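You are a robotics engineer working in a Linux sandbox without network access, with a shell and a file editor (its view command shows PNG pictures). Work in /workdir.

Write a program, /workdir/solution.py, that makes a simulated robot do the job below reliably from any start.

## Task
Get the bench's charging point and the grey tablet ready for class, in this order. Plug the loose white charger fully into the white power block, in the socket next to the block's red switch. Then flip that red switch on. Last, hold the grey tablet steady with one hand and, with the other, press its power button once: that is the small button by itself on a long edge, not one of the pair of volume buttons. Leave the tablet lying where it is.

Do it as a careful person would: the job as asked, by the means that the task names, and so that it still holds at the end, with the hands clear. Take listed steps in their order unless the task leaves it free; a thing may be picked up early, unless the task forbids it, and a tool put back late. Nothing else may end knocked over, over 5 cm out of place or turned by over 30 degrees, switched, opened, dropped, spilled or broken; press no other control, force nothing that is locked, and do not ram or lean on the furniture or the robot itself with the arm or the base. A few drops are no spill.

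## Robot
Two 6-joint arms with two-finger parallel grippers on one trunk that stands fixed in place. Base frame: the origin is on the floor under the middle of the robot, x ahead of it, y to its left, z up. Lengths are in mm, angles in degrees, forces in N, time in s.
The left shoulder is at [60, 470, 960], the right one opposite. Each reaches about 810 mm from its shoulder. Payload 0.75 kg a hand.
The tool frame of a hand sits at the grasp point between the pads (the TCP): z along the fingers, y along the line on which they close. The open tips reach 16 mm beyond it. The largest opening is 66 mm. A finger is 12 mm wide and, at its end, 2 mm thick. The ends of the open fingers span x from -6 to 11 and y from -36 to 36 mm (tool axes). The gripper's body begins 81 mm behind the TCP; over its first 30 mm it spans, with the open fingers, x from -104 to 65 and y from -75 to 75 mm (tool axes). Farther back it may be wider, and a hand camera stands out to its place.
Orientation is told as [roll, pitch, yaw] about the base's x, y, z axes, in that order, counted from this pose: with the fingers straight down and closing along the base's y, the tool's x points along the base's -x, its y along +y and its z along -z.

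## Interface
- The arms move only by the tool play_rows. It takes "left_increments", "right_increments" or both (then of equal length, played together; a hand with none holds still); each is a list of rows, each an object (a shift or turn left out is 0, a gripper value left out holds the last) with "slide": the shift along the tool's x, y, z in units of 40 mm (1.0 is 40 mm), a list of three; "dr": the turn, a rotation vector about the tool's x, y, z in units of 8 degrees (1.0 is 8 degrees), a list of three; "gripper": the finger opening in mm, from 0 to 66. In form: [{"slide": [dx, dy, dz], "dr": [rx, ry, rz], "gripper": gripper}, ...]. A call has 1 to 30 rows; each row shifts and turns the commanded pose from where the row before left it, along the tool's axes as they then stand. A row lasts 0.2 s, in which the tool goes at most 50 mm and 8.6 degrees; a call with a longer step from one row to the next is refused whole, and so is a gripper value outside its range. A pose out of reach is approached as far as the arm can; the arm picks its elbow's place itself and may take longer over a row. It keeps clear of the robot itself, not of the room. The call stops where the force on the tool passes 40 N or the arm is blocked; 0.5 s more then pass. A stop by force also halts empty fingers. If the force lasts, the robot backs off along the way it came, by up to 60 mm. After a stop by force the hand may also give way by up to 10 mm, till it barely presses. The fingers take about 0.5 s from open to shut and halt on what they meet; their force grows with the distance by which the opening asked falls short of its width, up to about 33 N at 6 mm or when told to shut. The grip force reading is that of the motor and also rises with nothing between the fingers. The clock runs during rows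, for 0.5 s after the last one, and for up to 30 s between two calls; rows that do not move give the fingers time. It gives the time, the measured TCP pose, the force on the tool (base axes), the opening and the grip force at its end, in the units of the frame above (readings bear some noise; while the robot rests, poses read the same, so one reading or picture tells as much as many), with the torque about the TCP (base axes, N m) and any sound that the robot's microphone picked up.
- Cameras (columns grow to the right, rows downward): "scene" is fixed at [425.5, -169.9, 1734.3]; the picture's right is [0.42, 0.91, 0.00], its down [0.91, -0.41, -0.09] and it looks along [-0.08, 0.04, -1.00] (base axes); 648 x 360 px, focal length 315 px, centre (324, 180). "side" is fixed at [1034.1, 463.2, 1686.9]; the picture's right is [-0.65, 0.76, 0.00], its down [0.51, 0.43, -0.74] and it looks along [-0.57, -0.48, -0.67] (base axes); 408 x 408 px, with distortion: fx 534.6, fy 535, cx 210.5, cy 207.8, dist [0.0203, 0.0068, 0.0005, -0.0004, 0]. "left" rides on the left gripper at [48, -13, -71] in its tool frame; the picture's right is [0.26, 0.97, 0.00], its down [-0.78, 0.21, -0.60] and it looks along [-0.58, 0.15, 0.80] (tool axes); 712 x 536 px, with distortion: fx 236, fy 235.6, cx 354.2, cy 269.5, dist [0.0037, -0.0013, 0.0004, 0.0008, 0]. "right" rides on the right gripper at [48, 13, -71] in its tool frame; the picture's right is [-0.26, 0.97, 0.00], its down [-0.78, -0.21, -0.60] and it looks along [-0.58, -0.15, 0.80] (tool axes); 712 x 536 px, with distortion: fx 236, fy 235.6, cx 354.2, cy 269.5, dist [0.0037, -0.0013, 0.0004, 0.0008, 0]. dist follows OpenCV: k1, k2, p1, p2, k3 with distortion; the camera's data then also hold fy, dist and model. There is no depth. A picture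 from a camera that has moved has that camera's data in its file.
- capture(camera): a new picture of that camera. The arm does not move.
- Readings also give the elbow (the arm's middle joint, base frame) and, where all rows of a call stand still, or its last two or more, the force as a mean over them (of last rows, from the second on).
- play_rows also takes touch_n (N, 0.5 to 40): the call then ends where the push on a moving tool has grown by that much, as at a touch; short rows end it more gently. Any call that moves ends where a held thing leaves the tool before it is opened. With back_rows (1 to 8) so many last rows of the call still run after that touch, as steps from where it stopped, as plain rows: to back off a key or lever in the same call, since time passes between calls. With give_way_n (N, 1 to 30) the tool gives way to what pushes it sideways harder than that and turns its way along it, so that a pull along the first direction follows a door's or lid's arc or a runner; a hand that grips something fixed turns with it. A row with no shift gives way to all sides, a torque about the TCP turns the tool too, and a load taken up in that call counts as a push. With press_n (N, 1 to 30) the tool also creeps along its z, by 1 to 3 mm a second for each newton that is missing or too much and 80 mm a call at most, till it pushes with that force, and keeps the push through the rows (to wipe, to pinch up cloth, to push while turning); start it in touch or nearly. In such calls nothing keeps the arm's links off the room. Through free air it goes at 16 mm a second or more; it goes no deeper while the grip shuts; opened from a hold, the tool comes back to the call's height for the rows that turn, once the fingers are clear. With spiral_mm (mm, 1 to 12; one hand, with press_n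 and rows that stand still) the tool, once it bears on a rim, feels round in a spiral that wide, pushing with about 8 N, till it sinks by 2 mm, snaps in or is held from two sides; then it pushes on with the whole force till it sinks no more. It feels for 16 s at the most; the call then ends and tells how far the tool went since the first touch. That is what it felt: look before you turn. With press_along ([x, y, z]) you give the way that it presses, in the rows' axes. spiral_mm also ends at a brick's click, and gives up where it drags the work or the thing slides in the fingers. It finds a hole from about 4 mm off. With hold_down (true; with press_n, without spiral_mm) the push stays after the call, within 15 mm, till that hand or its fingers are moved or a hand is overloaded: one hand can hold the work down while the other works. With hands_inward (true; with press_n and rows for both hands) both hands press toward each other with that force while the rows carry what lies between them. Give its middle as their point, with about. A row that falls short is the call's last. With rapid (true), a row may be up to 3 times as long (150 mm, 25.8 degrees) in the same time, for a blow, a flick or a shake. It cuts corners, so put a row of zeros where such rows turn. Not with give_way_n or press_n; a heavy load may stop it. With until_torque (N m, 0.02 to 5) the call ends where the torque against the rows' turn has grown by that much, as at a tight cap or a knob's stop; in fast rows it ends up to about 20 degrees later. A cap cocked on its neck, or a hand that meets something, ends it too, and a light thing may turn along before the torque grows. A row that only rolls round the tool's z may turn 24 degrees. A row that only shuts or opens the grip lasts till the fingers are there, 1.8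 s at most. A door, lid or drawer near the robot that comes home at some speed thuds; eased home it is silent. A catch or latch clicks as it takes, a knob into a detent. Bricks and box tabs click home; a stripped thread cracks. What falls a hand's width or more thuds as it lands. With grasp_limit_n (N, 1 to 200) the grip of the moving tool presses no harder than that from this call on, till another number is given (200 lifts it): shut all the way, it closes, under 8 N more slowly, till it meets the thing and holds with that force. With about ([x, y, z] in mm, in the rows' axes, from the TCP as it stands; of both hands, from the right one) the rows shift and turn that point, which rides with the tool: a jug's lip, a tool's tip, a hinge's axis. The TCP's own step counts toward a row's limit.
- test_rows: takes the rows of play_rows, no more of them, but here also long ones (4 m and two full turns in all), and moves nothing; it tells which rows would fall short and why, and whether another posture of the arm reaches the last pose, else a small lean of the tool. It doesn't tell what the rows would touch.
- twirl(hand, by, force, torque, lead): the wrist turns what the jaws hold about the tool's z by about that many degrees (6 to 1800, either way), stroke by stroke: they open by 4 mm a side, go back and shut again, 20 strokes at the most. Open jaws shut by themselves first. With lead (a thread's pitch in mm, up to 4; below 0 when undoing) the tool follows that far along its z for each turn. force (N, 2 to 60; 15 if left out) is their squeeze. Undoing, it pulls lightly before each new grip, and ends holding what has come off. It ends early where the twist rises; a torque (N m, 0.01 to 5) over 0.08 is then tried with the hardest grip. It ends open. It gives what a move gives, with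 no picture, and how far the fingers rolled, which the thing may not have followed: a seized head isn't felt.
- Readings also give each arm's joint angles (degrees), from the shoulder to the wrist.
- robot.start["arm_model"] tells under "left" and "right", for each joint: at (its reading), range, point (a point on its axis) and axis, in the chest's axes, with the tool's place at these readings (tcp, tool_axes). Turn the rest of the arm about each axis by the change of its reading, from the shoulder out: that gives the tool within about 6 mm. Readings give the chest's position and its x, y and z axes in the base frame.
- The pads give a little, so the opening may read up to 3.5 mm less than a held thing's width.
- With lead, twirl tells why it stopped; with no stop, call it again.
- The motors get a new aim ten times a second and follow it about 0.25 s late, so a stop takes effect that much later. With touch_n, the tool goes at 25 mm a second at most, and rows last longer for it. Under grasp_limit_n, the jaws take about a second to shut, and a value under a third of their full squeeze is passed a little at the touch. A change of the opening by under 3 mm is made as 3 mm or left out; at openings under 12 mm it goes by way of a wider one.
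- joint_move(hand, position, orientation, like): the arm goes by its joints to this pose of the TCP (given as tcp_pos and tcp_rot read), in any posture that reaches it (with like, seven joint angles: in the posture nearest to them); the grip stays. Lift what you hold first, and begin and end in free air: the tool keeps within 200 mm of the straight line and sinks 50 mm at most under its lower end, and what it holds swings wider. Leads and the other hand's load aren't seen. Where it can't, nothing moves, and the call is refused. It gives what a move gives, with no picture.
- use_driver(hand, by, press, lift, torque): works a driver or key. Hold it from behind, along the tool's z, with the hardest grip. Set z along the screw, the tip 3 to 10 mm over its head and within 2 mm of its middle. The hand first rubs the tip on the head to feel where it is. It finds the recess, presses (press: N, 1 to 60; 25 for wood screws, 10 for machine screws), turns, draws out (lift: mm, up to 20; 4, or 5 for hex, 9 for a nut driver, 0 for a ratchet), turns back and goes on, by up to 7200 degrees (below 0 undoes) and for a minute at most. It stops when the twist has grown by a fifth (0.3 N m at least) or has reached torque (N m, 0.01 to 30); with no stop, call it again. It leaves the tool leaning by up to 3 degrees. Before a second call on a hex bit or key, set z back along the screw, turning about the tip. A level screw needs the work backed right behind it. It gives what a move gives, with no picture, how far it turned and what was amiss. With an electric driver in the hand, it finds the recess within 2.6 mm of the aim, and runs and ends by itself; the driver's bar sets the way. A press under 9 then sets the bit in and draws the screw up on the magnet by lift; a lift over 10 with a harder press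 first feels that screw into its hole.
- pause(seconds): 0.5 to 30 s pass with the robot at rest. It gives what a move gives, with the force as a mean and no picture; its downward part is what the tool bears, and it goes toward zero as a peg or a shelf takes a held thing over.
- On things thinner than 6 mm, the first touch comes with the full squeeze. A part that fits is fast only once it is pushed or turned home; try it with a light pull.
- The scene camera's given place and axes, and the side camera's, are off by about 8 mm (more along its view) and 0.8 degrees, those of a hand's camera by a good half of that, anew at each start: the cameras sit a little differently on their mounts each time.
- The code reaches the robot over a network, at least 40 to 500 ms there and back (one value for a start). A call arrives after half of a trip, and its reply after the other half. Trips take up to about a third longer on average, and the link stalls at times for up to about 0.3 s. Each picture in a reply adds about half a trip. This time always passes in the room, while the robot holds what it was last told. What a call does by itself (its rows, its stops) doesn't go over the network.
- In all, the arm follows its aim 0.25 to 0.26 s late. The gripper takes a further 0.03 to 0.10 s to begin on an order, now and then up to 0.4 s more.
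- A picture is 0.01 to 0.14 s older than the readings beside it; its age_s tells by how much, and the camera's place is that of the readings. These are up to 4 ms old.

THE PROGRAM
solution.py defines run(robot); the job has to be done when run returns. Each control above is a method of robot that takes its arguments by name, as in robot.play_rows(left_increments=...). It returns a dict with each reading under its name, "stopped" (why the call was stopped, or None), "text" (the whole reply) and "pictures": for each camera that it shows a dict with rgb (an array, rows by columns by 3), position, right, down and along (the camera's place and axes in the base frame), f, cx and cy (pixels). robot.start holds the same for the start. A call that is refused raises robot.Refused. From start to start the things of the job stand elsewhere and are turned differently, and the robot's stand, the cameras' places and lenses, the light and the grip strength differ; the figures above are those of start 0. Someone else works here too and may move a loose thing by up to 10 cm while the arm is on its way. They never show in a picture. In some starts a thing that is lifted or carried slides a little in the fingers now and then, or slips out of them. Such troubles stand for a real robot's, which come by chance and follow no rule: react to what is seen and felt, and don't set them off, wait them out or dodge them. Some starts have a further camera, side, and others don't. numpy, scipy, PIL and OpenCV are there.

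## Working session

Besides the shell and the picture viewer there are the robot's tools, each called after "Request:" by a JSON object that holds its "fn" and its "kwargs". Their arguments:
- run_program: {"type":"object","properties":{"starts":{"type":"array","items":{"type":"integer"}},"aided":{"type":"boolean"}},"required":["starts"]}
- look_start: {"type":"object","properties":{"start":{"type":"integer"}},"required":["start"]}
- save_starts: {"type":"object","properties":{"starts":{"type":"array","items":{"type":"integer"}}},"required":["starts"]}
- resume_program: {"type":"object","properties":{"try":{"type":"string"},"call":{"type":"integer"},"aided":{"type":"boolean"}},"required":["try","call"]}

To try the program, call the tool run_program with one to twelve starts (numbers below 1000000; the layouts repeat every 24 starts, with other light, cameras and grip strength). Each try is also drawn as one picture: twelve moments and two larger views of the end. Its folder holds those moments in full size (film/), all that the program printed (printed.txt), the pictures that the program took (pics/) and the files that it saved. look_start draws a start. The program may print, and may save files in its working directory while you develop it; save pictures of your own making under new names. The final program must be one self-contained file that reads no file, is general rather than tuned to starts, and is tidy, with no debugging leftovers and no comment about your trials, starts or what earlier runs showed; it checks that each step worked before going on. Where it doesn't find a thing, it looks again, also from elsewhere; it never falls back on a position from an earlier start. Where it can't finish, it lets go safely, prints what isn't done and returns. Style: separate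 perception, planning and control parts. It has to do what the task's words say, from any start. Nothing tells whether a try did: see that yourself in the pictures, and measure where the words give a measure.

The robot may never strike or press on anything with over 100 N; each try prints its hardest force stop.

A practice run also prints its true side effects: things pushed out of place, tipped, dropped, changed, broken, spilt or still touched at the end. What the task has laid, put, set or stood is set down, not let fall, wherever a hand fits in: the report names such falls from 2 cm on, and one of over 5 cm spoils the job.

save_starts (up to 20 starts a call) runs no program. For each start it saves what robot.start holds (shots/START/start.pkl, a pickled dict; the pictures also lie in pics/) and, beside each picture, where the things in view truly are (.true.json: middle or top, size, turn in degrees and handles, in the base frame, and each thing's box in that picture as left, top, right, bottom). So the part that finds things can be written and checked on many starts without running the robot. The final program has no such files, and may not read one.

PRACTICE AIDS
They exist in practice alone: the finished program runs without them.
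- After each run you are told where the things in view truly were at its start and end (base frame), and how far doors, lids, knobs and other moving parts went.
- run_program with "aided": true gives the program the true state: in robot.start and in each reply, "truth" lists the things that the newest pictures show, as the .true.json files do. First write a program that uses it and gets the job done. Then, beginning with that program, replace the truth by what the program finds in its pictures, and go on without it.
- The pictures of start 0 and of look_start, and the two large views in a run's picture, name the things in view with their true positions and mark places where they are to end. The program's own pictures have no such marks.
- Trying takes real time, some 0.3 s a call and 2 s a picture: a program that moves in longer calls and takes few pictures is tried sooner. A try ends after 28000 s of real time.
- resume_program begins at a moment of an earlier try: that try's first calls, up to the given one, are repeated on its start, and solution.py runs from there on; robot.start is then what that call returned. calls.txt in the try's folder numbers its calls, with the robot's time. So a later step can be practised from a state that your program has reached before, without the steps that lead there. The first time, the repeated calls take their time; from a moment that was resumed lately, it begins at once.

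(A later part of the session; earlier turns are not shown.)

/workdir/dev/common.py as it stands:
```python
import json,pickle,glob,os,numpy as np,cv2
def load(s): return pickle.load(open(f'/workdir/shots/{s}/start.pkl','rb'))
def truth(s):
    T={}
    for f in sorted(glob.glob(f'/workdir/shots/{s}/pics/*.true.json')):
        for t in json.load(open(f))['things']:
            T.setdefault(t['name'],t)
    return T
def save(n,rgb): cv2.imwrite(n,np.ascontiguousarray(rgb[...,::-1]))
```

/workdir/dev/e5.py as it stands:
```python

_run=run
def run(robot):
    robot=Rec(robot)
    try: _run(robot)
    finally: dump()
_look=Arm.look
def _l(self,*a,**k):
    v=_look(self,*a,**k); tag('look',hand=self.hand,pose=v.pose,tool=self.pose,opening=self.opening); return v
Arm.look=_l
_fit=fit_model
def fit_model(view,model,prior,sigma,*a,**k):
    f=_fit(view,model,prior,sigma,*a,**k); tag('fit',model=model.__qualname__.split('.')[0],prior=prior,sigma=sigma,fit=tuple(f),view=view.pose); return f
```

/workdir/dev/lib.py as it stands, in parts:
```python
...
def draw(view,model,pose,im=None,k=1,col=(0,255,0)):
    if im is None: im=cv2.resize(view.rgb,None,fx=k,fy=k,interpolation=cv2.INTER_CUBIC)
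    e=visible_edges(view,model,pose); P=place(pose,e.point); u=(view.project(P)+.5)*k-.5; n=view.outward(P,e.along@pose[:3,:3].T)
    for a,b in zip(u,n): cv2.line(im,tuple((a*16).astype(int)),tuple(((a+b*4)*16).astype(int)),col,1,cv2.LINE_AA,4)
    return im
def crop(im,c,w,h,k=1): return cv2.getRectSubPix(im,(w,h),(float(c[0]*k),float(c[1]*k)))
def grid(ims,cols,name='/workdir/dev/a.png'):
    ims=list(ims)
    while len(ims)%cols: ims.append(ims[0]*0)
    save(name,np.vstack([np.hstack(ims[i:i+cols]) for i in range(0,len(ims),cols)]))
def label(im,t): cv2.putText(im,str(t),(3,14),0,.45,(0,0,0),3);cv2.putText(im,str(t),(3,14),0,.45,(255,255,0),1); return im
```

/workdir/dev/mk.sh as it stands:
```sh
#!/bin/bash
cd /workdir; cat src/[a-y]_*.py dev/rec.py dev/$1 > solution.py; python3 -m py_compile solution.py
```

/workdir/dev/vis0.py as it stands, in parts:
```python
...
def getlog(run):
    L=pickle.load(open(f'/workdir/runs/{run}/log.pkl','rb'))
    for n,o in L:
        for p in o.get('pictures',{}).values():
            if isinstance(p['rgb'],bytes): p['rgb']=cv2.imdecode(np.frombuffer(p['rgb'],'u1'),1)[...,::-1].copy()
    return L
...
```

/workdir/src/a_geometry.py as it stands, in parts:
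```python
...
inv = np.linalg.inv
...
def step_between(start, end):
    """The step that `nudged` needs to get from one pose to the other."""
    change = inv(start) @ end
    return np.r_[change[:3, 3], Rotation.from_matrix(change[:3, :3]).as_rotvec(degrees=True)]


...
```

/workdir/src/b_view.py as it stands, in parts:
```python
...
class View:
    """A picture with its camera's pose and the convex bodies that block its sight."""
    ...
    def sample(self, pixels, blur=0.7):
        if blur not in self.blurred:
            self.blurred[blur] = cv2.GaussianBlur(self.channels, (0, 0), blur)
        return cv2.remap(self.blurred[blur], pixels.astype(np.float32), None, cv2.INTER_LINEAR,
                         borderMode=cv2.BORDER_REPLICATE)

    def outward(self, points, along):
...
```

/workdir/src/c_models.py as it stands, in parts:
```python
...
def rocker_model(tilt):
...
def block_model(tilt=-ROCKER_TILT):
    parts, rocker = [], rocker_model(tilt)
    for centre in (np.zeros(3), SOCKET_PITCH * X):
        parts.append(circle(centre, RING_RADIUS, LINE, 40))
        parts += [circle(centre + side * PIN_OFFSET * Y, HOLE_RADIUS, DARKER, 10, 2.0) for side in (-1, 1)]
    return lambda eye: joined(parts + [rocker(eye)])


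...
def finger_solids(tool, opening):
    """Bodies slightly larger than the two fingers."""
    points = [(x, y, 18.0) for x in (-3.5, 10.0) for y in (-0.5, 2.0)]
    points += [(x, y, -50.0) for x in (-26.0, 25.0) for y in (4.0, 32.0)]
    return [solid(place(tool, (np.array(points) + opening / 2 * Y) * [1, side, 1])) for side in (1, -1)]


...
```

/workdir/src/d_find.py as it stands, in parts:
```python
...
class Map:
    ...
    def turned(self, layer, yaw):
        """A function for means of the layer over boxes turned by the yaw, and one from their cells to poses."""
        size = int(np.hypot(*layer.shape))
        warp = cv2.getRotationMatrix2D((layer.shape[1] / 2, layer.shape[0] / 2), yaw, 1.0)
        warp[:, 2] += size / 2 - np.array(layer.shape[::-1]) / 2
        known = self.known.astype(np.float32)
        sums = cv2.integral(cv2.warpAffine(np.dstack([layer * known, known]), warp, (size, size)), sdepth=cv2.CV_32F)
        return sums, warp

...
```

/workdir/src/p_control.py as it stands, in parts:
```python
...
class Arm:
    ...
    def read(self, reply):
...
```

```bash
cd /workdir; cat src/r_job.py; cat dev/lib.py
```

```text
# ======================================================================================
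# The job
# ======================================================================================

Kind = namedtuple("Kind", "name spot measure distance lean")
BLOCK = Kind("power block", spot_block, measure_block, 190.0, 15.0)
CHARGER = Kind("charger", spot_charger, measure_charger, 190.0, 10.0)
TABLET = Kind("grey tablet", spot_tablet, measure_tablet, 230.0, 20.0)

TIP_MIDDLE = FINGER_TIP.mean(0) * [1, 0, 1]
TIP_LOWER, TIP_UPPER = FINGER_TIP * [1, 0, 1]


class Job:
    def __init__(self, robot):
        self.robot = robot
        self.right, self.left = Arm(robot, "right"), Arm(robot, "left")
        self.block = self.charger = self.tablet = self.hold = None

    # ---- Finding things ----

    def sightings(self, kind, arm):
        """Rough poses of a thing: from the fixed cameras, then from the hand at several places."""
        arm.park()
        cameras = [camera for camera in ("scene", "side") if camera in self.robot.start["pictures"]]
        views = [View(self.robot.capture(camera=camera)["pictures"][camera]) for camera in cameras]
        for rank in zip_longest(*(kind.spot(view) for view in views)):
            yield from (pose for pose in rank if pose is not None)
        side = np.sign(arm.kinematics.shoulder[1])
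        for x, y in ((360, 120), (560, 260), (340, -60), (520, 60), (360, 320)):
            lookout = plan_view(arm.kinematics, np.array([x, side * y, BENCH]), 340.0)
            if lookout is not None:
                arm.travel(lookout)
                yield from kind.spot(arm.look())

    def inspect(self, kind, arm, rough, yaw=None):
        """Measure a thing from above, at or near a rough pose; gives the fit and its view, or None."""
        for _ in range(3):
            middle = rough[:3, 3]
            tool = plan_view(arm.kinematics, middle, kind.distance, yaw, kind.lean)
            if tool is None:
                return None
            arm.grip(arm.OPEN)
            arm.travel(tool)
            view = arm.look(calibrate=True)
            near = [pose for pose in kind.spot(view) if norm(pose[:2, 3] - middle[:2]) < 150]
            near = [pose for pose in near if self.may_be(kind, pose)]
            fit = next(filter(None, (kind.measure(view, pose) for pose in near[:2] + [rough])), None)
            rough = fit.pose if fit else near[0] if near else rough
            if norm(rough[:2, 3] - middle[:2]) < (45 if fit else 20):
                return fit and (fit, view)
        return None

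    def may_be(self, kind, pose):
        """Parts of the block are as white as the charger."""
        if kind is not CHARGER:
            return True
        x, y, _ = place(inv(self.block), pose[:3, 3])
        return not (-135 < x < 150 and abs(y) < 55)

    def find(self, kind, arm, last=None):
        """Find a thing, first where it was last seen, and measure it from near by."""
        tried = []
        for rough in chain([] if last is None else [last], self.sightings(kind, arm)):
            if self.may_be(kind, rough) and sum(norm(rough[:2, 3] - spot) < 40 for spot in tried) < 2:
                tried.append(rough[:2, 3])
                found = self.inspect(kind, arm, rough)
                if found:
                    return found[0]
        raise Trouble(f"the {kind.name} was not found")

    # ---- Plugging in ----

    def plug_in(self):
        arm = self.right
        self.left.park()
        self.block = levelled(arm.learn(self.find(BLOCK, arm), BENCH + BLOCK_HEIGHT))
        for _ in range(6):
            grasp = self.pick_charger(arm)
            if grasp and self.insert_charger(arm, grasp):
                return
        raise Trouble("the charger would not go in")

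    def pick_charger(self, arm):
        """Take the charger; gives the grasp, or None where it was not where it had been seen."""
        fit = self.find(CHARGER, arm, self.charger)
        self.charger = levelled(arm.learn(fit, BENCH - PIN_TIPS[2]))
        grasp = plan_grasp(arm.kinematics, self.charger, self.block)
        note('grasp',grasp and (heading(-grasp.tool[:3,0]),np.degrees(np.arccos(-grasp.tool[2,2]))),self.charger[:3,3],heading(self.charger[:3,0]),fit.support,arm.offsets.values) #D
        if grasp is None:
            raise Trouble("the charger is out of reach")
        arm.travel(backed(self.charger @ grasp.tool, 65, 15), BENCH + 165)
        for distance, doubt in ((25, [7, 7, 5, 1.5, 1.5, 4]), (0, [3, 3, 3, 1, 1, 2]), (0, [2, 2, 2, 1, 1, 1.5]),
                                (0, [2, 2, 2, 1, 1, 1.5]), (0, [2, 2, 2, 1, 1, 1.5])):
            fit = fit_model(arm.look(), charger_model, self.charger, doubt)
            note('  approach',round(fit.support,2),fit.seen,step_between(self.charger,fit.pose),step_between(fit.pose @ grasp.tool, arm.pose)) #D
            if fit.support < (0.6 if distance else 0.45):
                arm.move(backed(arm.pose, 40, 20), stride=15.0)
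                return None
            self.charger = levelled(arm.learn(fit, BENCH - PIN_TIPS[2]) if distance else fit.pose)
            miss = step_between(self.charger @ grasp.tool, arm.pose)
            if abs(miss[1]) < 1.2 and norm(miss[:3]) < 3.5:
                break
            arm.move(backed(self.charger @ grasp.tool, distance), stride=12.0, within=4.0 if distance else 1.5)
        self.hold = inv(arm.pose) @ self.charger
        arm.grip(0)
        say(arm,'shut') #D
        if self.track_charger(arm, arm.look(), settling=True):
            return grasp
        arm.grip(arm.OPEN)
        arm.move(backed(arm.pose, 40, 20), stride=15.0)
        return None

    def track_charger(self, arm, view, settling=False):
        """Measure how the charger lies between the fingers; false where it is not there."""
        if arm.opening < 20:
            return False
        prior = arm.pose @ self.hold
        steady = fit_model(view, charger_model, prior, [1.5] * 6 if settling else [1, 0.5, 1, 0.5, 1, 0.5])
        slid = fit_model(view, charger_model, prior, [4, 0.7, 4, 0.7, 7, 0.7])
        fit = slid if slid.support > steady.support + 0.08 else steady
        note('  hold',round(steady.support,2),round(slid.support,2),step_between(prior,fit.pose)) #D
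        if fit.support > 0.4:
            self.hold = inv(arm.pose) @ fit.pose
        return True

    def over_socket(self, grasp, height):
        """The tool's pose that has the pins' tips this high above the holes."""
        return self.block @ frame((height - PIN_TIPS[2]) * Z, grasp.seat[:3, :3]) @ inv(self.hold)

    def sight_socket(self, arm, grasp, doubt):
        """Measure the held charger and the block in one picture; gives the pins' tips and the twist."""
        view = arm.look()
        if not self.track_charger(arm, view):
            raise Trouble("the charger slipped out")
        charger = arm.pose @ self.hold
        view.blockers.append(charger_solid(charger))
        fit = fit_model(view, block_model(), self.block, doubt)
        if fit.support > 0.55:
            self.block = fit.pose
        note('  socket',round(fit.support,2),fit.seen,place(inv(self.block) @ charger, PIN_TIPS),step_between(self.block @ grasp.seat, charger)[3:]) #D
        return place(inv(self.block) @ charger, PIN_TIPS), gap(self.block @ grasp.seat, charger)[1]

    def insert_charger(self, arm, grasp):
        """Carry the held charger to the socket and push it home; false where it has to be taken anew."""
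        arm.move(shifted(arm.pose, 25 * Z), stride=12.0)
        if not self.track_charger(arm, arm.look(), settling=True):
            return False
        above = self.over_socket(grasp, 28)
        arm.rise(above[2, 3])
        arm.move(above, stride=25.0, within=6.0)
        say(arm,'over') #D
        self.sight_socket(arm, grasp, [8, 8, 8, 2, 2, 3])
        arm.heard = []
        for _ in range(4):
            arm.move(self.over_socket(grasp, 12), stride=8.0, within=2.5)
            for _ in range(6):
                tips, twist = self.sight_socket(arm, grasp, [2.5, 2.5, 2.5, 1, 1, 1])
                if norm(tips[:2]) < 1.0 and tips[2] < 8 and twist < 1.8:
                    break
                arm.move(self.over_socket(grasp, 5), stride=8.0, within=1.2)
            arm.follow(arm.path_through([self.over_socket(grasp, -4)], 3.0))
            say(arm,'down') #D
            arm.press(-self.block[:3, 2], 24.0, 2.0, spiral_mm=4.0)
            say(arm,'press') #D
            tips, twist = self.sight_socket(arm, grasp, [2.5, 2.5, 2.5, 1, 1, 1])
            note(self.robot.truth.get('charger')) #D
            if "snap" in arm.heard or (tips[2] < -5 and norm(tips[:2]) < 4):
                break
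        else:
            raise Trouble("the pins did not find the holes")
        if "snap" not in arm.heard:
            arm.press(-self.block[:3, 2], 30.0, 3.0)
            say(arm,'press30') #D
        arm.grip(arm.OPEN)
        arm.move(backed(arm.pose, 45, 10), stride=12.0)
        for _ in range(3):
            proud = self.charger_stands_proud(arm, grasp.seat)
            if "snap" in arm.heard or proud < 1.0:
                return True
            viewpoint = arm.pose
            self.push_home(arm, proud)
            arm.grip(arm.OPEN)
            arm.travel(viewpoint, BENCH + 160)
        raise Trouble("the charger did not go fully in")

    def charger_stands_proud(self, arm, seat):
        """How far the charger in the socket is from being fully in."""
        view = arm.look()
        charger = fit_model(view, charger_model, self.block @ shifted(seat, 2 * Z), [2, 2, 4, 1, 1, 1])
        view.blockers.append(charger_solid(charger.pose))
        block = fit_model(view, block_model(), self.block, [2.5, 2.5, 2.5, 1, 1, 1])
        if block.support > 0.55:
            self.block = block.pose
        note('  proud',round(charger.support,2),round(block.support,2),step_between(self.block@seat,charger.pose),self.robot.truth.get('charger')) #D
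        return place(inv(self.block), charger.pose[:3, 3])[2] - SEATED_HEIGHT

    def push_home(self, arm, proud):
        """Push the charger down from its top with the shut fingertips."""
        top = place(self.block, (SEATED_HEIGHT + CHARGER_HALF[2] + max(proud, 0)) * Z)
        tool = plan_poke(arm.kinematics, top, heading(top - arm.kinematics.shoulder), 25.0, TIP_LOWER)
        arm.rise(BENCH + 160)
        arm.grip(0)
        arm.travel(shifted(tool, 12 * Z), BENCH + 160, within=2.0)
        arm.follow(arm.path_through([shifted(tool, -6 * Z)], 5.0))
        say(arm,'ontop') #D
        arm.press(-Z, 28.0, 4.0)
        say(arm,'pushed') #D
        arm.rise(BENCH + 160)

    # ---- Switching on ----

    def switch_on(self):
        arm = self.right
        end = ROCKER_PIVOT + turn(Y, -ROCKER_TILT) @ (ROCKER_HALF * [1, 0, 1] - 5 * X)
        for _ in range(2):
            spot = place(self.block, end)
            tool = plan_poke(arm.kinematics, spot, heading(spot - arm.kinematics.shoulder), 15.0, TIP_LOWER)
            if tool is None:
                raise Trouble("the switch is out of reach")
            arm.rise(BENCH + 150)
            arm.grip(0)
            for height, doubt in ((45, 7), (18, 3)):
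                arm.travel(with_point_at(tool[:3, :3], TIP_LOWER, place(self.block, end) + height * Z),
                           BENCH + (150 if height > 20 else 0), within=3.0)
                fit = fit_model(arm.look(), rocker_model(-ROCKER_TILT), self.block, [doubt] * 3 + [1, 1, 1.5])
                note('  rocker',round(fit.support,2),fit.seen,step_between(self.block,fit.pose)) #D
                if fit.support > 0.7:
                    self.block = fit.pose
            start = with_point_at(tool[:3, :3], TIP_LOWER, place(self.block, end) + 6 * Z)
            for depth in (10, 16, 24, 32):
                arm.move(start, stride=8.0, within=2.0)
                heard = arm.tap(start, -(6 + depth) * Z, 6.0)
                say(arm,'tap%d'%depth) #D
                if heard:
                    break
            if self.switch_is_on(arm):
                return
        raise Trouble("the switch did not flip")

    def switch_is_on(self, arm):
        """Look at the rocker from the side."""
        arm.rise(BENCH + 150)
        arm.grip(arm.OPEN)
        tool = plan_view(arm.kinematics, place(self.block, -30 * X), 150.0, heading(self.block[:3, 1]), 30.0)
        arm.travel(tool, BENCH + 150)
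        view = arm.look()
        view.blockers.append(charger_solid(self.block @ frame(SEATED_HEIGHT * Z, turn(Z, 90))))
        rough = max((fit_model(view, block_model(tilt), self.block, [6, 6, 6, 1.5, 1.5, 2])
                     for tilt in (-ROCKER_TILT, ROCKER_TILT)), key=lambda fit: fit.support)
        off, on = (fit_model(view, rocker_model(tilt), rough.pose, [1, 1, 1, 0.5, 0.5, 0.5]).support
                   for tilt in (-ROCKER_TILT, ROCKER_TILT))
        note('  switch',round(rough.support,2),off,on,self.robot.truth.get('power block switch',{}).get('now')) #D
        self.block = rough.pose
        return on > off

    # ---- Pressing the power button ----

    def press_power(self):
        for _ in range(3):
            presser, holder, button = self.find_button()
            if self.hold_tablet(holder, button):
                pressed = self.press_button(presser, holder, button)
                holder.rise(BENCH + 130)
                if pressed:
                    return
            holder.park()
        raise Trouble("the power button was not pressed")

    def find_button(self):
        """Find the tablet and its power button; gives the arm on the button's side, the other arm and its place."""
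        for presser, holder in ((self.right, self.left), (self.left, self.right)) * 2:
            fit = self.find(TABLET, presser, self.tablet)
            self.tablet = levelled(presser.learn(fit, BENCH + TABLET_THICKNESS))
            if place(inv(self.tablet), presser.kinematics.shoulder)[1] > 0:
                self.tablet = self.tablet @ frame(rotation=turn(Z, 180))
            for distance, lean in ((170.0, 30.0), (210.0, 35.0)):
                edge = place(self.tablet, -TABLET_HALF[1] * Y)
                tool = plan_view(presser.kinematics, edge, distance, heading(self.tablet[:3, 1]), lean)
                if tool is not None:
                    presser.travel(tool)
                    view = presser.look()
                    fit = measure_tablet(view, self.tablet)
                    button = fit and find_power_button(view, fit.pose)
                    note('  button',fit and (round(fit.support,2),fit.seen,step_between(self.tablet,fit.pose)),button) #D
                    if button is not None:
                        self.tablet = levelled(presser.learn(fit, BENCH + TABLET_THICKNESS))
                        return presser, holder, button
            presser.park()
        raise Trouble("the power button was not found")

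    def hold_tablet(self, arm, button):
        """Hold the tablet down across from its button; false where it was not where it had been seen."""
        found = self.inspect(TABLET, arm, self.tablet, heading(-self.tablet[:3, 1]))
        if not found or gap(found[0].pose, self.tablet)[0] > 35:
            return False
        tablet = levelled(arm.learn(found[0], BENCH + TABLET_THICKNESS))
        if tablet[:3, 0] @ self.tablet[:3, 0] < 0:
            tablet = tablet @ frame(rotation=turn(Z, 180))
        spot = np.array([0.65 * button, 45.0, 0.0])
        tool = plan_poke(arm.kinematics, place(tablet, spot), heading(-tablet[:3, 1]), 33.0, TIP_LOWER)
        tool = inv(tablet) @ tool
        arm.move(shifted(tablet @ tool, 45 * Z), within=5.0)
        fit = fit_model(arm.look(), tablet_model, tablet, [4, 4, 4, 1, 1, 1.5])
        note('  holdfit',round(fit.support,2),fit.seen,step_between(tablet,fit.pose),arm.offsets.values) #D
        if fit.support < 0.5:
            return False
        tool = levelled(fit.pose) @ tool
        arm.move(shifted(tool, 10 * Z), stride=12.0, within=3.0)
        arm.follow(arm.path_through([shifted(tool, -4 * Z)], 4.0))
        say(arm,'touch') #D
        stopped = arm.press(-Z, 12.0, 3.0, hold_down=True)
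        say(arm,'hold'+str(arm.pose[:3,3]-tool[:3,3])) #D
        return not stopped and abs(arm.pose[2, 3] - tool[2, 3]) < 6

    def press_button(self, arm, holder, button):
        """Press the button once; false where the tablet was not where it had been seen."""
        spot = np.array([button, -TABLET_HALF[1] - 1.0, -BUTTON_DEPTH - 1.0])
        tool = plan_poke(arm.kinematics, place(self.tablet, spot), heading(self.tablet[:3, 1]), 20.0, TIP_UPPER)
        if tool is None:
            raise Trouble("the power button is out of reach")
        tool = inv(self.tablet) @ tool

        def before(distance, height=0.0):
            return self.tablet @ shifted(tool, [0, -distance, height])

        for height, doubt in ((60, [4, 4, 4, 1, 1, 1.5]), (22, [2, 2, 2, 0.5, 0.5, 0.7])):
            arm.move(before(14, height), stride=25.0, within=3.0)
            view = arm.look()
            view.blockers += finger_solids(holder.pose, holder.opening)
            fit = fit_model(view, tablet_model, self.tablet, doubt)
            note('  near',round(fit.support,2),fit.seen,step_between(self.tablet,fit.pose),fit.spread) #D
            if fit.support < 0.45:
                arm.rise(BENCH + 130)
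                return False
            self.tablet = fit.pose
        arm.grip(0)
        arm.move(before(12), stride=6.0, within=2.0)
        for depth in (3, 5.5, 8, 11, 14):
            arm.move(before(7), stride=6.0, within=1.5)
            note('  start',place(inv(self.tablet)@arm.pose,TIP_UPPER),arm.force) #D
            heard = arm.tap(before(7), (7 + depth) * self.tablet[:3, 1], 4.0)
            say(arm,'tap%d'%depth) #D
            if "click" in heard or screen_is_lit(arm.look(), self.tablet):
                break
        arm.move(before(20, 5), before(30, 70), stride=15.0)
        arm.grip(arm.OPEN)
        lit = screen_is_lit(arm.look(), self.tablet)
        note('lit',lit) #D
        return lit or "click" in heard

    def clear_hands(self):
        for arm in (self.left, self.right):
            arm.park()


def run(robot):
    job = Job(robot)
    job.plug_in()
    job.switch_on()
    job.press_power()
    job.clear_hands()
import glob,pickle,json,sys
for _f in sorted(glob.glob('/workdir/src/[a-y]_*.py')): exec(compile(open(_f).read(),_f,'exec'),globals())
from common import load,truth,save
from vis0 import pics,getlog
np.set_printoptions(precision=2,suppress=True,linewidth=200)
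def toolpose(o,h): return frame(o[h+'_tcp_pos'],Rotation.from_euler('xyz',o[h+'_tcp_rot'],degrees=True).as_matrix()@FINGERS_DOWN)
def draw(view,model,pose,im=None,k=1,col=(0,255,0)):
    if im is None: im=cv2.resize(view.rgb,None,fx=k,fy=k,interpolation=cv2.INTER_CUBIC)
    e=visible_edges(view,model,pose); P=place(pose,e.point); u=(view.project(P)+.5)*k-.5; n=view.outward(P,e.along@pose[:3,:3].T)
    for a,b in zip(u,n): cv2.line(im,tuple((a*16).astype(int)),tuple(((a+b*4)*16).astype(int)),col,1,cv2.LINE_AA,4)
    return im
def crop(im,c,w,h,k=1): return cv2.getRectSubPix(im,(w,h),(float(c[0]*k),float(c[1]*k)))
def grid(ims,cols,name='/workdir/dev/a.png'):
    ims=list(ims)
    while len(ims)%cols: ims.append(ims[0]*0)
    save(name,np.vstack([np.hstack(ims[i:i+cols]) for i in range(0,len(ims),cols)]))
def label(im,t): cv2.putText(im,str(t),(3,14),0,.45,(0,0,0),3);cv2.putText(im,str(t),(3,14),0,.45,(255,255,0),1); return im
```

```bash
cd /workdir; python3 - <<'E'
import re
p='src/b_view.py'; s=open(p).read()
s=s.replace("""        return cv2.remap(self.blurred[blur], pixels.astype(np.float32), None, cv2.INTER_LINEAR,
                         borderMode=cv2.BORDER_REPLICATE)
""","""        grid = pixels.reshape(-1, *pixels.shape[-2:]).astype(np.float32)
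        values = cv2.remap(self.blurred[blur], grid, None, cv2.INTER_LINEAR, borderMode=cv2.BORDER_REPLICATE)
        return values.reshape(*pixels.shape[:-1], 3)
""")
open(p,'w').write(s)
p='src/d_find.py'; s=open(p).read()
s=s.replace('''"""A function for means of the layer over boxes turned by the yaw, and one from their cells to poses."""''','''"""Running sums of the layer and of its known cells on a grid turned by the yaw, and the map onto it."""''')
open(p,'w').write(s)
E
dev/mk.sh e5.py
```

```text
(no output)
```

Request:
{"fn": "run_program", "kwargs": {"starts": [0], "aided": true}}

```text
start 0: the program crashed; ended at 69 s after 46 calls; force stops 1, the hardest at 40 N; side effects: charger is still touched; picture: runs/013_start0/film.png
truly, at the start (base frame, mm): charger middle [291.0, -62.0, 736.0], turned -65.0 degrees; desk socket middle [627.0, -285.0, 746.0], turned -90.0 degrees; power block switch middle [547.0, -280.0, 748.0], turned to -12.0 degrees (shut -12.0, open 12.0); tablet middle [340.0, 70.0, 710.0], turned 90.0 degrees; grey tablet power button middle [418.0, 2.0, 712.0], slid to -0.0 (shut 0.0, open 0.0); charging plug middle [465.0, 51.0, 708.0], turned 0.0 degrees; charging lead middle [452.0, -59.0, 711.0]
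truly, at the end (base frame, mm): charger middle [631.0, -286.0, 788.0], turned -91.0 degrees; desk socket middle [627.0, -285.0, 746.0], turned -90.0 degrees; power block switch middle [547.0, -280.0, 748.0], turned to -12.0 degrees (shut -12.0, open 12.0); tablet middle [340.0, 70.0, 710.0], turned 90.0 degrees; grey tablet power button middle [418.0, 2.0, 712.0], slid to -0.0 (shut 0.0, open 0.0); charging lead middle [593.0, -108.0, 716.0]; spray bottle trigger middle [780.0, 13.0, 930.0], turned to -0.0 degrees (shut 0.0, open 20.0); tablet middle [510.0, 565.0, 710.0], turned 176.0 degrees; spray bottle middle [780.0, 50.0, 840.0], turned 90.0 degrees; charging plug middle [465.0, 51.0, 708.0], turned 1.0 degrees; grey tablet volume down button middle [306.0, 2.0, 712.0], slid to -0.0 (shut 0.0, open 0.0)
truly, parts that move: power block switch turns from -12 (shut) to 12 (open) degrees: -12 at the start, -12 to -12 on the way, -12 at the end; grey tablet power button slides from 0 (shut) to 0 (open) mm: -0 at the start, -0 to -0 on the way, -0 at the end; spray bottle trigger turns from 0 (shut) to 20 (open) degrees: -0 at the start, -0 to -0 on the way, -0 at the end; grey tablet volume up button slides from 0 (shut) to 0 (open) mm: -0 at the start, -0 to -0 on the way, -0 at the end; grey tablet volume down button slides from 0 (shut) to 0 (open) mm: -0 at the start, -0 to -0 on the way, -0 at the end
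Traceback (most recent call last):
  File "solution.py", line 1286, in run
    try: _run(robot)
         ~~~~^^^^^^^
  File "solution.py", line 1250, in run
    job.plug_in()
    ~~~~~~~~~~~^^
  File "solution.py", line 971, in plug_in
    if grasp and self.insert_charger(arm, grasp):
                 ~~~~~~~~~~~~~~~~~~~^^^^^^^^^^^^
  File "solution.py", line 1052, in insert_charger
    arm.move(self.over_socket(grasp, 5), stride=8.0, within=1.2)
    ~~~~~~~~^^^^^^^^^^^^^^^^^^^^^^^^^^^^^^^^^^^^^^^^^^^^^^^^^^^^
  File "solution.py", line 828, in move
    raise Trouble(f"the {self.hand} arm was {stopped}")
<run_path>.Trouble: the right arm was stopped in row 2 (right hand): the force on the tool passed its limit at 40 N (the readings are from after the stop); the commanded pose is now the measured one
```

```bash
cd /workdir; cat runs/013_start0/notes.txt; ls runs/013_start0/pics; tail -20 runs/013_start0/calls.txt | cut -c1-200
```

```text
grasp (np.float64(180.0), np.float64(34.999999999999986)) [282.93 -55.35 744.59] -65.11028847470837 0.8318676188588142 [ 0.   -0.14 -0.2   4.28  0.11  0.61]
  approach 0.8 128 [-4.28 -1.16  0.33 -0.43  0.51  1.92] [ -7.43  -2.06 -77.78   1.33   0.17   0.92]
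  approach 0.71 130 [-2.62 -0.06 -1.67 -0.76  0.18 -0.11] [ -0.36   0.35 -26.76   0.37   0.13  -0.72]
  approach 0.67 130 [ 0.25  0.45  0.54 -0.28  0.9  -0.53] [-0.53  0.2   1.27 -0.07  1.08 -0.52]
21 shut t 35.1 [280.07 -52.07 757.44] q [  49.3   38.6  103.8   53.4   38.8 -114.8] F [ 9.2 10.8 -3.1] w 29.0 32.4 
  hold 0.64 0.71 [ 0.35 -0.36  0.78  0.45  1.58  1.02]
  hold 0.69 0.68 [ 0.28 -0.2   0.36 -0.12 -0.64  0.32]
27 over t 45.9 [ 624.31 -275.89  833.84] q [  8.4  56.   49.6  30.7  72.8 -90.3] F [-27.1  -4.7   1.1] w 28.9 32.6 
  hold 0.41 0.49 [-0.08  0.36 -3.62 -0.32  3.6   0.16]
  socket 0.76 110 [ 1.73 -4.09 20.17] [ 0.04  4.41 -0.92]
  hold 0.44 0.46 [-0.49 -0.01  1.52 -0.02 -0.02  0.08]
  socket 0.77 111 [ 1.27  1.15 17.17] [0.48 0.23 0.39]
  hold 0.42 0.46 [ 0.55 -0.12 -0.4  -0.15 -0.34 -0.06]
  socket 0.83 110 [ 2.6   2.67 16.11] [0.88 0.44 0.03]
  hold 0.45 0.43 [ 0.3   0.08  0.81 -0.22  1.    0.05]
  socket 0.77 111 [ 5.15  2.22 16.72] [1.35 1.69 0.25]
000_left.json
000_left.png
000_right.json
000_right.png
000_scene.json
000_scene.png
000_side.json
000_side.png
004_scene.json
004_scene.png
005_side.json
005_side.png
007_right.json
007_right.png
010_scene.json
010_scene.png
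011_side.json
011_side.png
013_right.json
013_right.png
016_right.json
016_right.png
019_right.json
019_right.png
024_right.json
024_right.png
026_right.json
026_right.png
029_right.json
029_right.png
034_right.json
034_right.png
040_right.json
040_right.png
046_right.json
046_right.png
052_right.json
052_right.png
27 45.9 s play_rows
28 46.2 s capture
29 48.1 s play_rows
30 49.1 s play_rows
31 50.1 s play_rows
32 51.1 s play_rows
33 51.5 s capture
34 53.3 s play_rows
35 54.7 s play_rows
36 55.9 s play_rows
37 57.1 s play_rows
38 58.1 s capture
39 60.0 s play_rows
40 61.3 s play_rows
41 62.5 s play_rows
42 63.8 s play_rows
43 64.1 s capture
44 66.0 s play_rows
45 67.2 s play_rows
46 68.8 s play_rows
```

View /workdir/runs/013_start0/film.png

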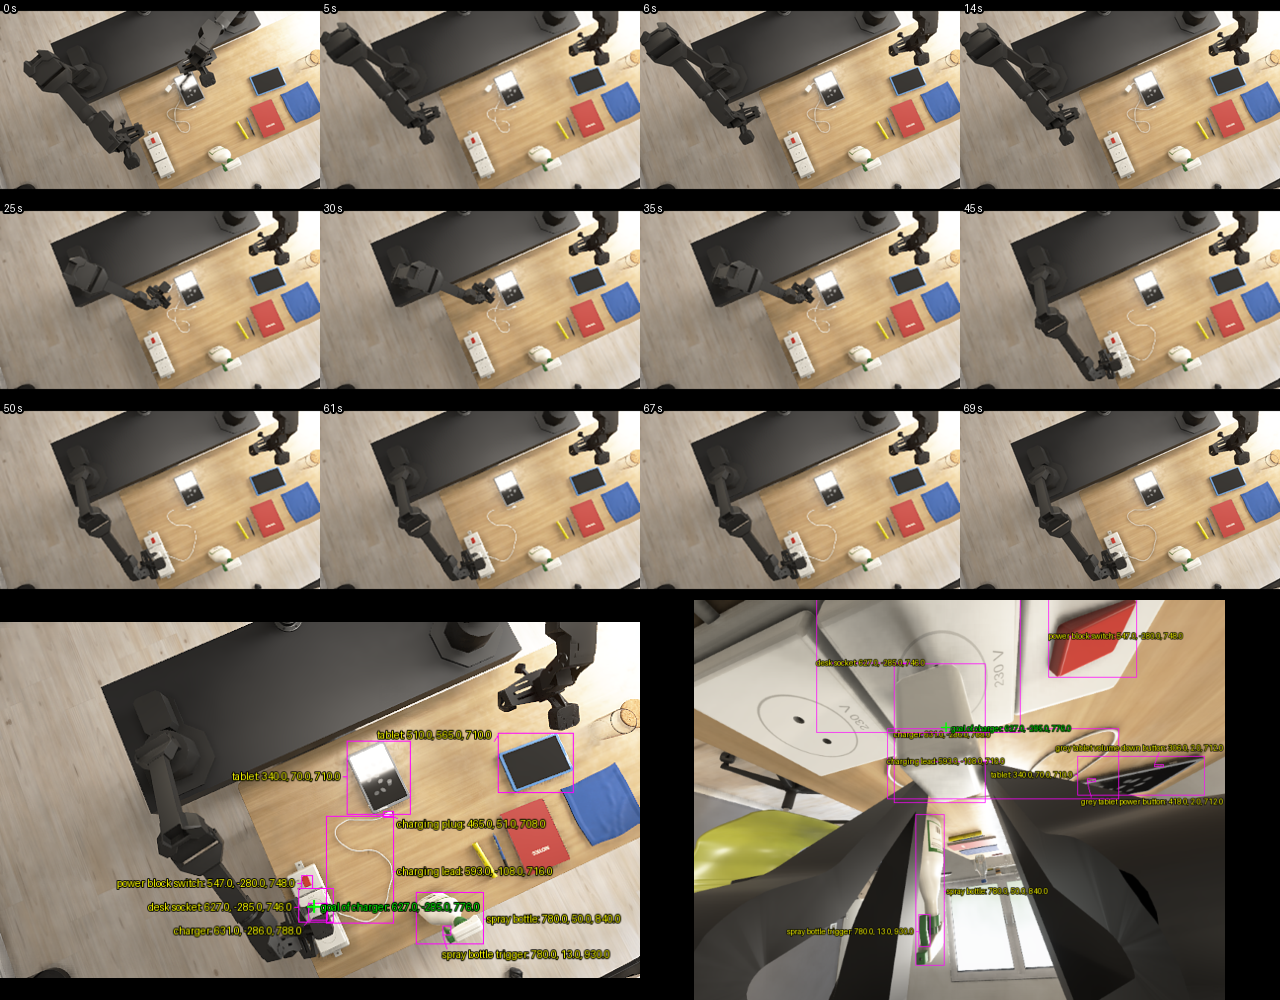

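```bash
cd /workdir; cat dev/vis0.py dev/common.py | head -80; cat > dev/show.py <<'E'
"""show.py run idx... : overlay of the fits made on each hand picture"""
import sys; sys.path.insert(0,'/workdir/dev')
from lib import *
def looks(run):
    L=getlog(run); out=[]; last=None
    for n,o in L:
        if n=='capture': last=o
        elif n=='tag' and o['name']=='look':
            p=dict(last['pictures'][o['hand']]); 
            if isinstance(p['rgb'],bytes): p['rgb']=cv2.imdecode(np.frombuffer(p['rgb'],np.uint8),1)[...,::-1].copy()
            v=View(p,o['pose'],finger_solids(o['tool'],o['opening'])); out.append(dict(view=v,tool=o['tool'],opening=o['opening'],fits=[],reply=last,hand=o['hand']))
        elif n=='tag' and o['name']=='fit' and out: out[-1]['fits'].append(o)
    return out
MODELS=dict(charger_model=charger_model,block_model=block_model(),tablet_model=tablet_model,rocker_model=rocker_model(-12))
if __name__=='__main__':
    LK=looks(sys.argv[1])
    if len(sys.argv)==2:
        for i,l in enumerate(LK): print(i,l['hand'],l['reply']['clock'],l['opening'],[(f['model'][:4],round(f['fit'][1],2)) for f in l['fits']])
        sys.exit()
    ims=[]
    for i in map(int,sys.argv[2:]):
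        l=LK[i]; im=l['view'].rgb.copy(); 
        best={}
        for f in l['fits']:
            if f['model'] in MODELS and (f['model'] not in best or f['fit'][1]>best[f['model']]['fit'][1]): best[f['model']]=f
        for f in best.values(): draw(l['view'],MODELS[f['model']],f['fit'][0],im)
        ims.append(label(im,f"{i} {[(m[:4],round(f['fit'][1],2)) for m,f in best.items()]}"))
    grid(ims,2 if len(ims)>1 else 1)
E
python3 dev/show.py 013_start0
```

```text
import numpy as np, cv2, pickle
from scipy.spatial.transform import Rotation as Rot
from scipy.optimize import least_squares
from scipy.ndimage import map_coordinates
def getlog(run):
    L=pickle.load(open(f'/workdir/runs/{run}/log.pkl','rb'))
    for n,o in L:
        for p in o.get('pictures',{}).values():
            if isinstance(p['rgb'],bytes): p['rgb']=cv2.imdecode(np.frombuffer(p['rgb'],'u1'),1)[...,::-1].copy()
    return L
def pics(run):
    L=getlog(run); last={}; out=[]; tg=None
    for n,o in L:
        if n=='tag': tg=o
        if 'text' not in o: continue
        last={**last,**{k:v for k,v in o.items() if k!='pictures'}}
        for c,p in o.get('pictures',{}).items(): out.append((c,p,last,tg))
    return out
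def camT(p):
    T=np.eye(4);T[:3,:3]=Rot.from_matrix(np.array([p['right'],p['down'],p['along']]).T).as_matrix();T[:3,3]=p['position'];return T
def projc(p,X):
    x=X[...,0]/X[...,2];y=X[...,1]/X[...,2];k1,k2,p1,p2,k3=p.get('dist',np.zeros(5));r=np.minimum(x*x+y*y,5);g=1+k1*r+k2*r*r
    return np.stack([p['f']*(x*g+2*p1*x*y+p2*(r+2*x*x))+p['cx'],p.get('fy',p['f'])*(y*g+p1*(r+2*y*y)+2*p2*x*y)+p['cy']],-1)
def ap(T,X): return np.asarray(X,float)@T[:3,:3].T+T[:3,3]
def mk(v):
    T=np.eye(4);T[:3,:3]=Rot.from_rotvec(v[3:6]).as_matrix();T[:3,3]=v[:3];return T
inv=np.linalg.inv
def blob(g,c,r):
    for _ in range(3):
        x0,y0=int(round(c[0])),int(round(c[1]));w=g[max(y0-r,0):y0+r+1,max(x0-r,0):x0+r+1]
        m=np.clip((np.median(w)*.9-w)/(np.median(w)*.4),0,1);Y,X=np.mgrid[max(y0-r,0):y0+r+1,max(x0-r,0):x0+r+1]
        c=((m*X).sum()/m.sum(),(m*Y).sum()/m.sum())
    return np.array(c)
import json,pickle,glob,os,numpy as np,cv2
def load(s): return pickle.load(open(f'/workdir/shots/{s}/start.pkl','rb'))
def truth(s):
    T={}
    for f in sorted(glob.glob(f'/workdir/shots/{s}/pics/*.true.json')):
        for t in json.load(open(f))['things']:
            T.setdefault(t['name'],t)
    return T
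def save(n,rgb): cv2.imwrite(n,np.ascontiguousarray(rgb[...,::-1]))Traceback (most recent call last):
  File "/workdir/dev/show.py", line 18, in <module>
    for i,l in enumerate(LK): print(i,l['hand'],l['reply']['clock'],l['opening'],[(f['model'][:4],round(f['fit'][1],2)) for f in l['fits']])
                                                ~~~~~~~~~~^^^^^^^^^
KeyError: 'clock'
```

```bash
cd /workdir; sed -i "s/l\['reply'\]\['clock'\],//" dev/show.py; python3 dev/show.py 013_start0; python3 dev/show.py 013_start0 5 6 7 8 9 10
```

```text
0 right 66.0 [('bloc', 0.99)]
1 right 66.0 [('char', 0.37), ('char', 0.41), ('char', 0.83), ('char', 0.83)]
2 right 66.0 [('char', 0.8)]
3 right 66.0 [('char', 0.71)]
4 right 66.0 [('char', 0.67)]
5 right 29.0 [('char', 0.64), ('char', 0.71)]
6 right 29.0 [('char', 0.69), ('char', 0.68)]
7 right 28.9 [('char', 0.41), ('char', 0.49), ('bloc', 0.76)]
8 right 28.9 [('char', 0.44), ('char', 0.46), ('bloc', 0.77)]
9 right 29.0 [('char', 0.42), ('char', 0.46), ('bloc', 0.83)]
10 right 29.0 [('char', 0.45), ('char', 0.43), ('bloc', 0.77)]
```

View /workdir/dev/a.png

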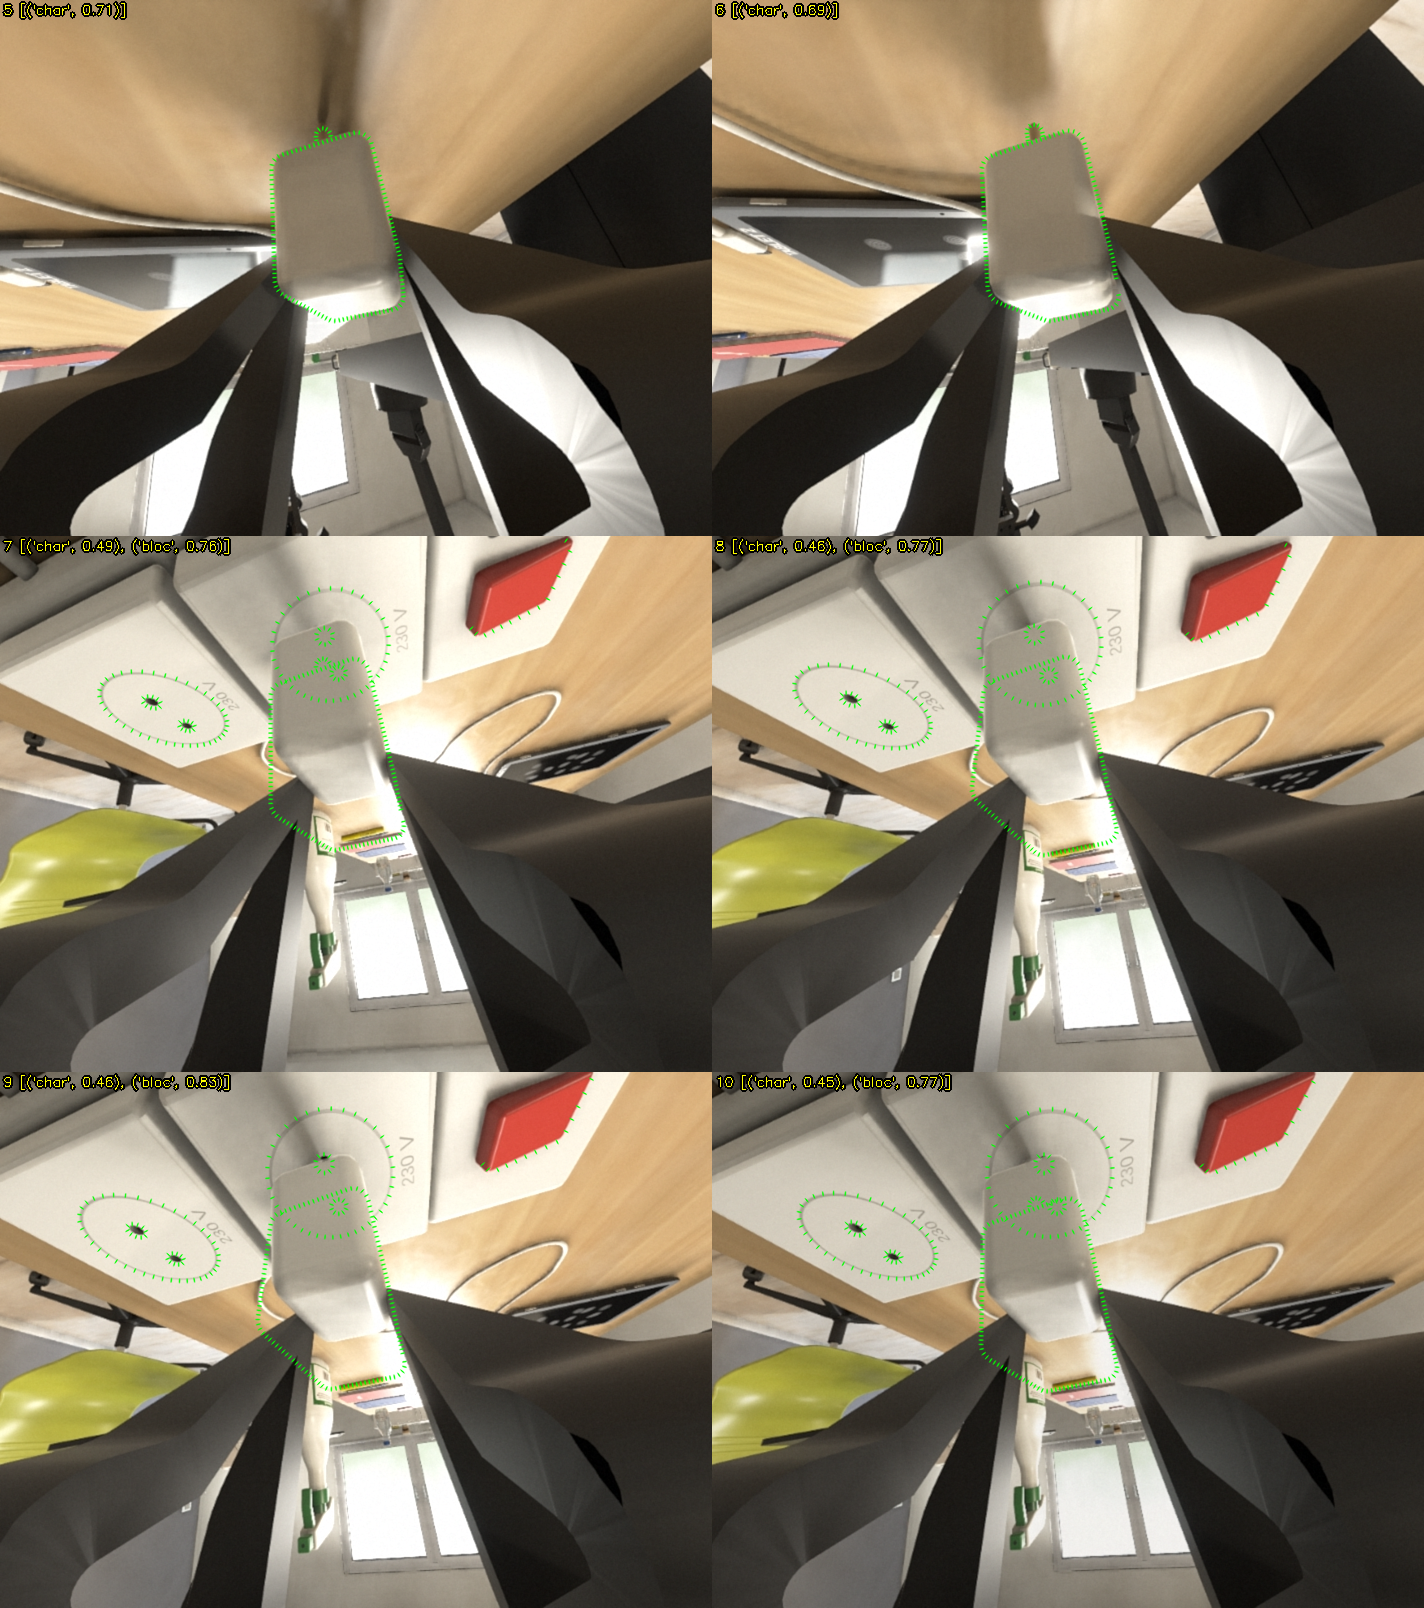

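```bash
cd /workdir; cat > dev/t11.py <<'E'
from show import *
LK=looks(sys.argv[1])
for i,l in enumerate(LK):
    t={x['name']:x for x in l['reply'].get('truth',[])}
    c=t.get('charger')
    print(i,l['tool'][:3,3],c and {k:v for k,v in c.items() if k not in('name','box','size')})
L=getlog(sys.argv[1])
for n,o in L:
    if n=='play_rows' and 30<o['clock']<50: print(o['clock'],len(o['args'].get('right_increments',[])),o['right_tcp_pos'],o['right_width'],o['right_gripper_force'],o['right_ft_force'],o.get('heard'),o['stopped'])
E
cd dev; python3 t11.py 013_start0
```

```text
0 [ 621.2 -285.4  865.8] {'centre': [291.0, -62.0, 736.0], 'yaw': -65.0, 'tilt': 0, 'foot_top_z': [705.0, 768.0]}
1 [292.07 -61.28 870.12] {'centre': [291.0, -62.0, 736.0], 'yaw': -65.0, 'tilt': 0, 'foot_top_z': [705.0, 768.0]}
2 [301.53 -88.51 826.58] {'centre': [291.0, -62.0, 736.0], 'yaw': -65.0, 'tilt': 0, 'foot_top_z': [705.0, 768.0]}
3 [287.53 -65.7  779.53] {'centre': [291.0, -62.0, 736.0], 'yaw': -65.0, 'tilt': 0, 'foot_top_z': [705.0, 768.0]}
4 [280.44 -51.49 757.22] {'centre': [291.0, -62.0, 736.0], 'yaw': -65.0, 'tilt': 0, 'foot_top_z': [705.0, 768.0]}
5 [280.07 -52.07 757.44] {'centre': [290.0, -62.0, 737.0], 'yaw': -65.0, 'tilt': 0, 'foot_top_z': [705.0, 768.0]}
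6 [280.5  -52.69 781.71] {'centre': [291.0, -63.0, 761.0], 'yaw': -64.0, 'tilt': 0, 'foot_top_z': [729.0, 792.0]}
7 [ 624.31 -275.89  833.84] {'centre': [629.0, -293.0, 792.0], 'yaw': -92.0, 'tilt': 3, 'foot_top_z': [759.0, 825.0]}
8 [ 623.67 -267.75  829.45] {'centre': [628.0, -287.0, 788.0], 'yaw': -91.0, 'tilt': 1, 'foot_top_z': [756.0, 820.0]}
9 [ 625.87 -265.89  828.44] {'centre': [629.0, -286.0, 788.0], 'yaw': -91.0, 'tilt': 2, 'foot_top_z': [756.0, 820.0]}
10 [ 627.22 -266.72  828.49] {'centre': [632.0, -287.0, 788.0], 'yaw': -91.0, 'tilt': 2, 'foot_top_z': [755.0, 820.0]}
30.4 4 [281.2, -61.2, 750.5] 66.0 0.0 [-6.6, -9.9, 7.7] None None
31.5 1 [280.2, -60.0, 749.7] 66.0 0.0 [8.1, 7.5, -5.6] None None
32.5 1 [279.5, -61.0, 750.4] 66.0 0.1 [7.0, 9.6, -10.2] None None
35.1 2 [279.1, -61.6, 750.6] 29.0 32.4 [9.2, 10.8, -3.1] None None
37.4 3 [280.3, -62.4, 774.5] 29.0 32.9 [4.9, 7.5, -10.2] None None
40.2 3 [282.5, -61.4, 829.0] 28.9 33.1 [1.9, 3.0, -9.4] None None
44.8 19 [617.4, -285.2, 819.8] 28.9 32.9 [-25.4, -2.0, 1.8] None None
45.9 1 [623.1, -288.2, 823.7] 28.9 32.6 [-27.1, -4.7, 1.1] None None
48.1 2 [625.1, -283.3, 820.4] 28.9 32.9 [-28.0, -6.5, 4.2] None None
49.1 1 [624.3, -281.8, 820.4] 28.9 33.2 [28.4, 3.4, 0.5] None None
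```

```bash
cd /workdir; cat > dev/t12.py <<'E'
from show import *
LK=looks('013_start0')
hold=inv(LK[6]['tool'])@LK[6]['fits'][0]['fit'][0]
ims=[]
for i in (7,8,9,10):
    l=LK[i]; prior=l['tool']@hold
    f=fit_model(l['view'],charger_model,prior,[9,0.7,12,0.7,10,0.7])
    print(i,f.support,f.seen,step_between(prior,f.pose),f.spread)
    im=draw(l['view'],charger_model,f.pose,k=3); ims.append(crop(im,(335,190),600,800,3))
grid(ims,4)
E
cd dev; python3 t12.py
```

```text
7 0.7603079329889554 104 [ -1.31   0.34 -21.41   0.03   3.18  -0.02] [0.21 0.14 0.15 0.26 0.56 0.46]
8 0.7586370590738776 105 [ -1.45   0.35 -21.5    0.1    2.93   0.09] [0.21 0.15 0.16 0.27 0.58 0.5 ]
9 0.7136232650657585 109 [ -0.91   0.09 -20.52  -0.57   1.99  -0.08] [0.22 0.16 0.15 0.28 0.57 0.5 ]
10 0.6979443303964756 107 [ -0.89   0.2  -20.54  -0.62   2.53  -0.08] [0.22 0.15 0.15 0.27 0.54 0.46]
```

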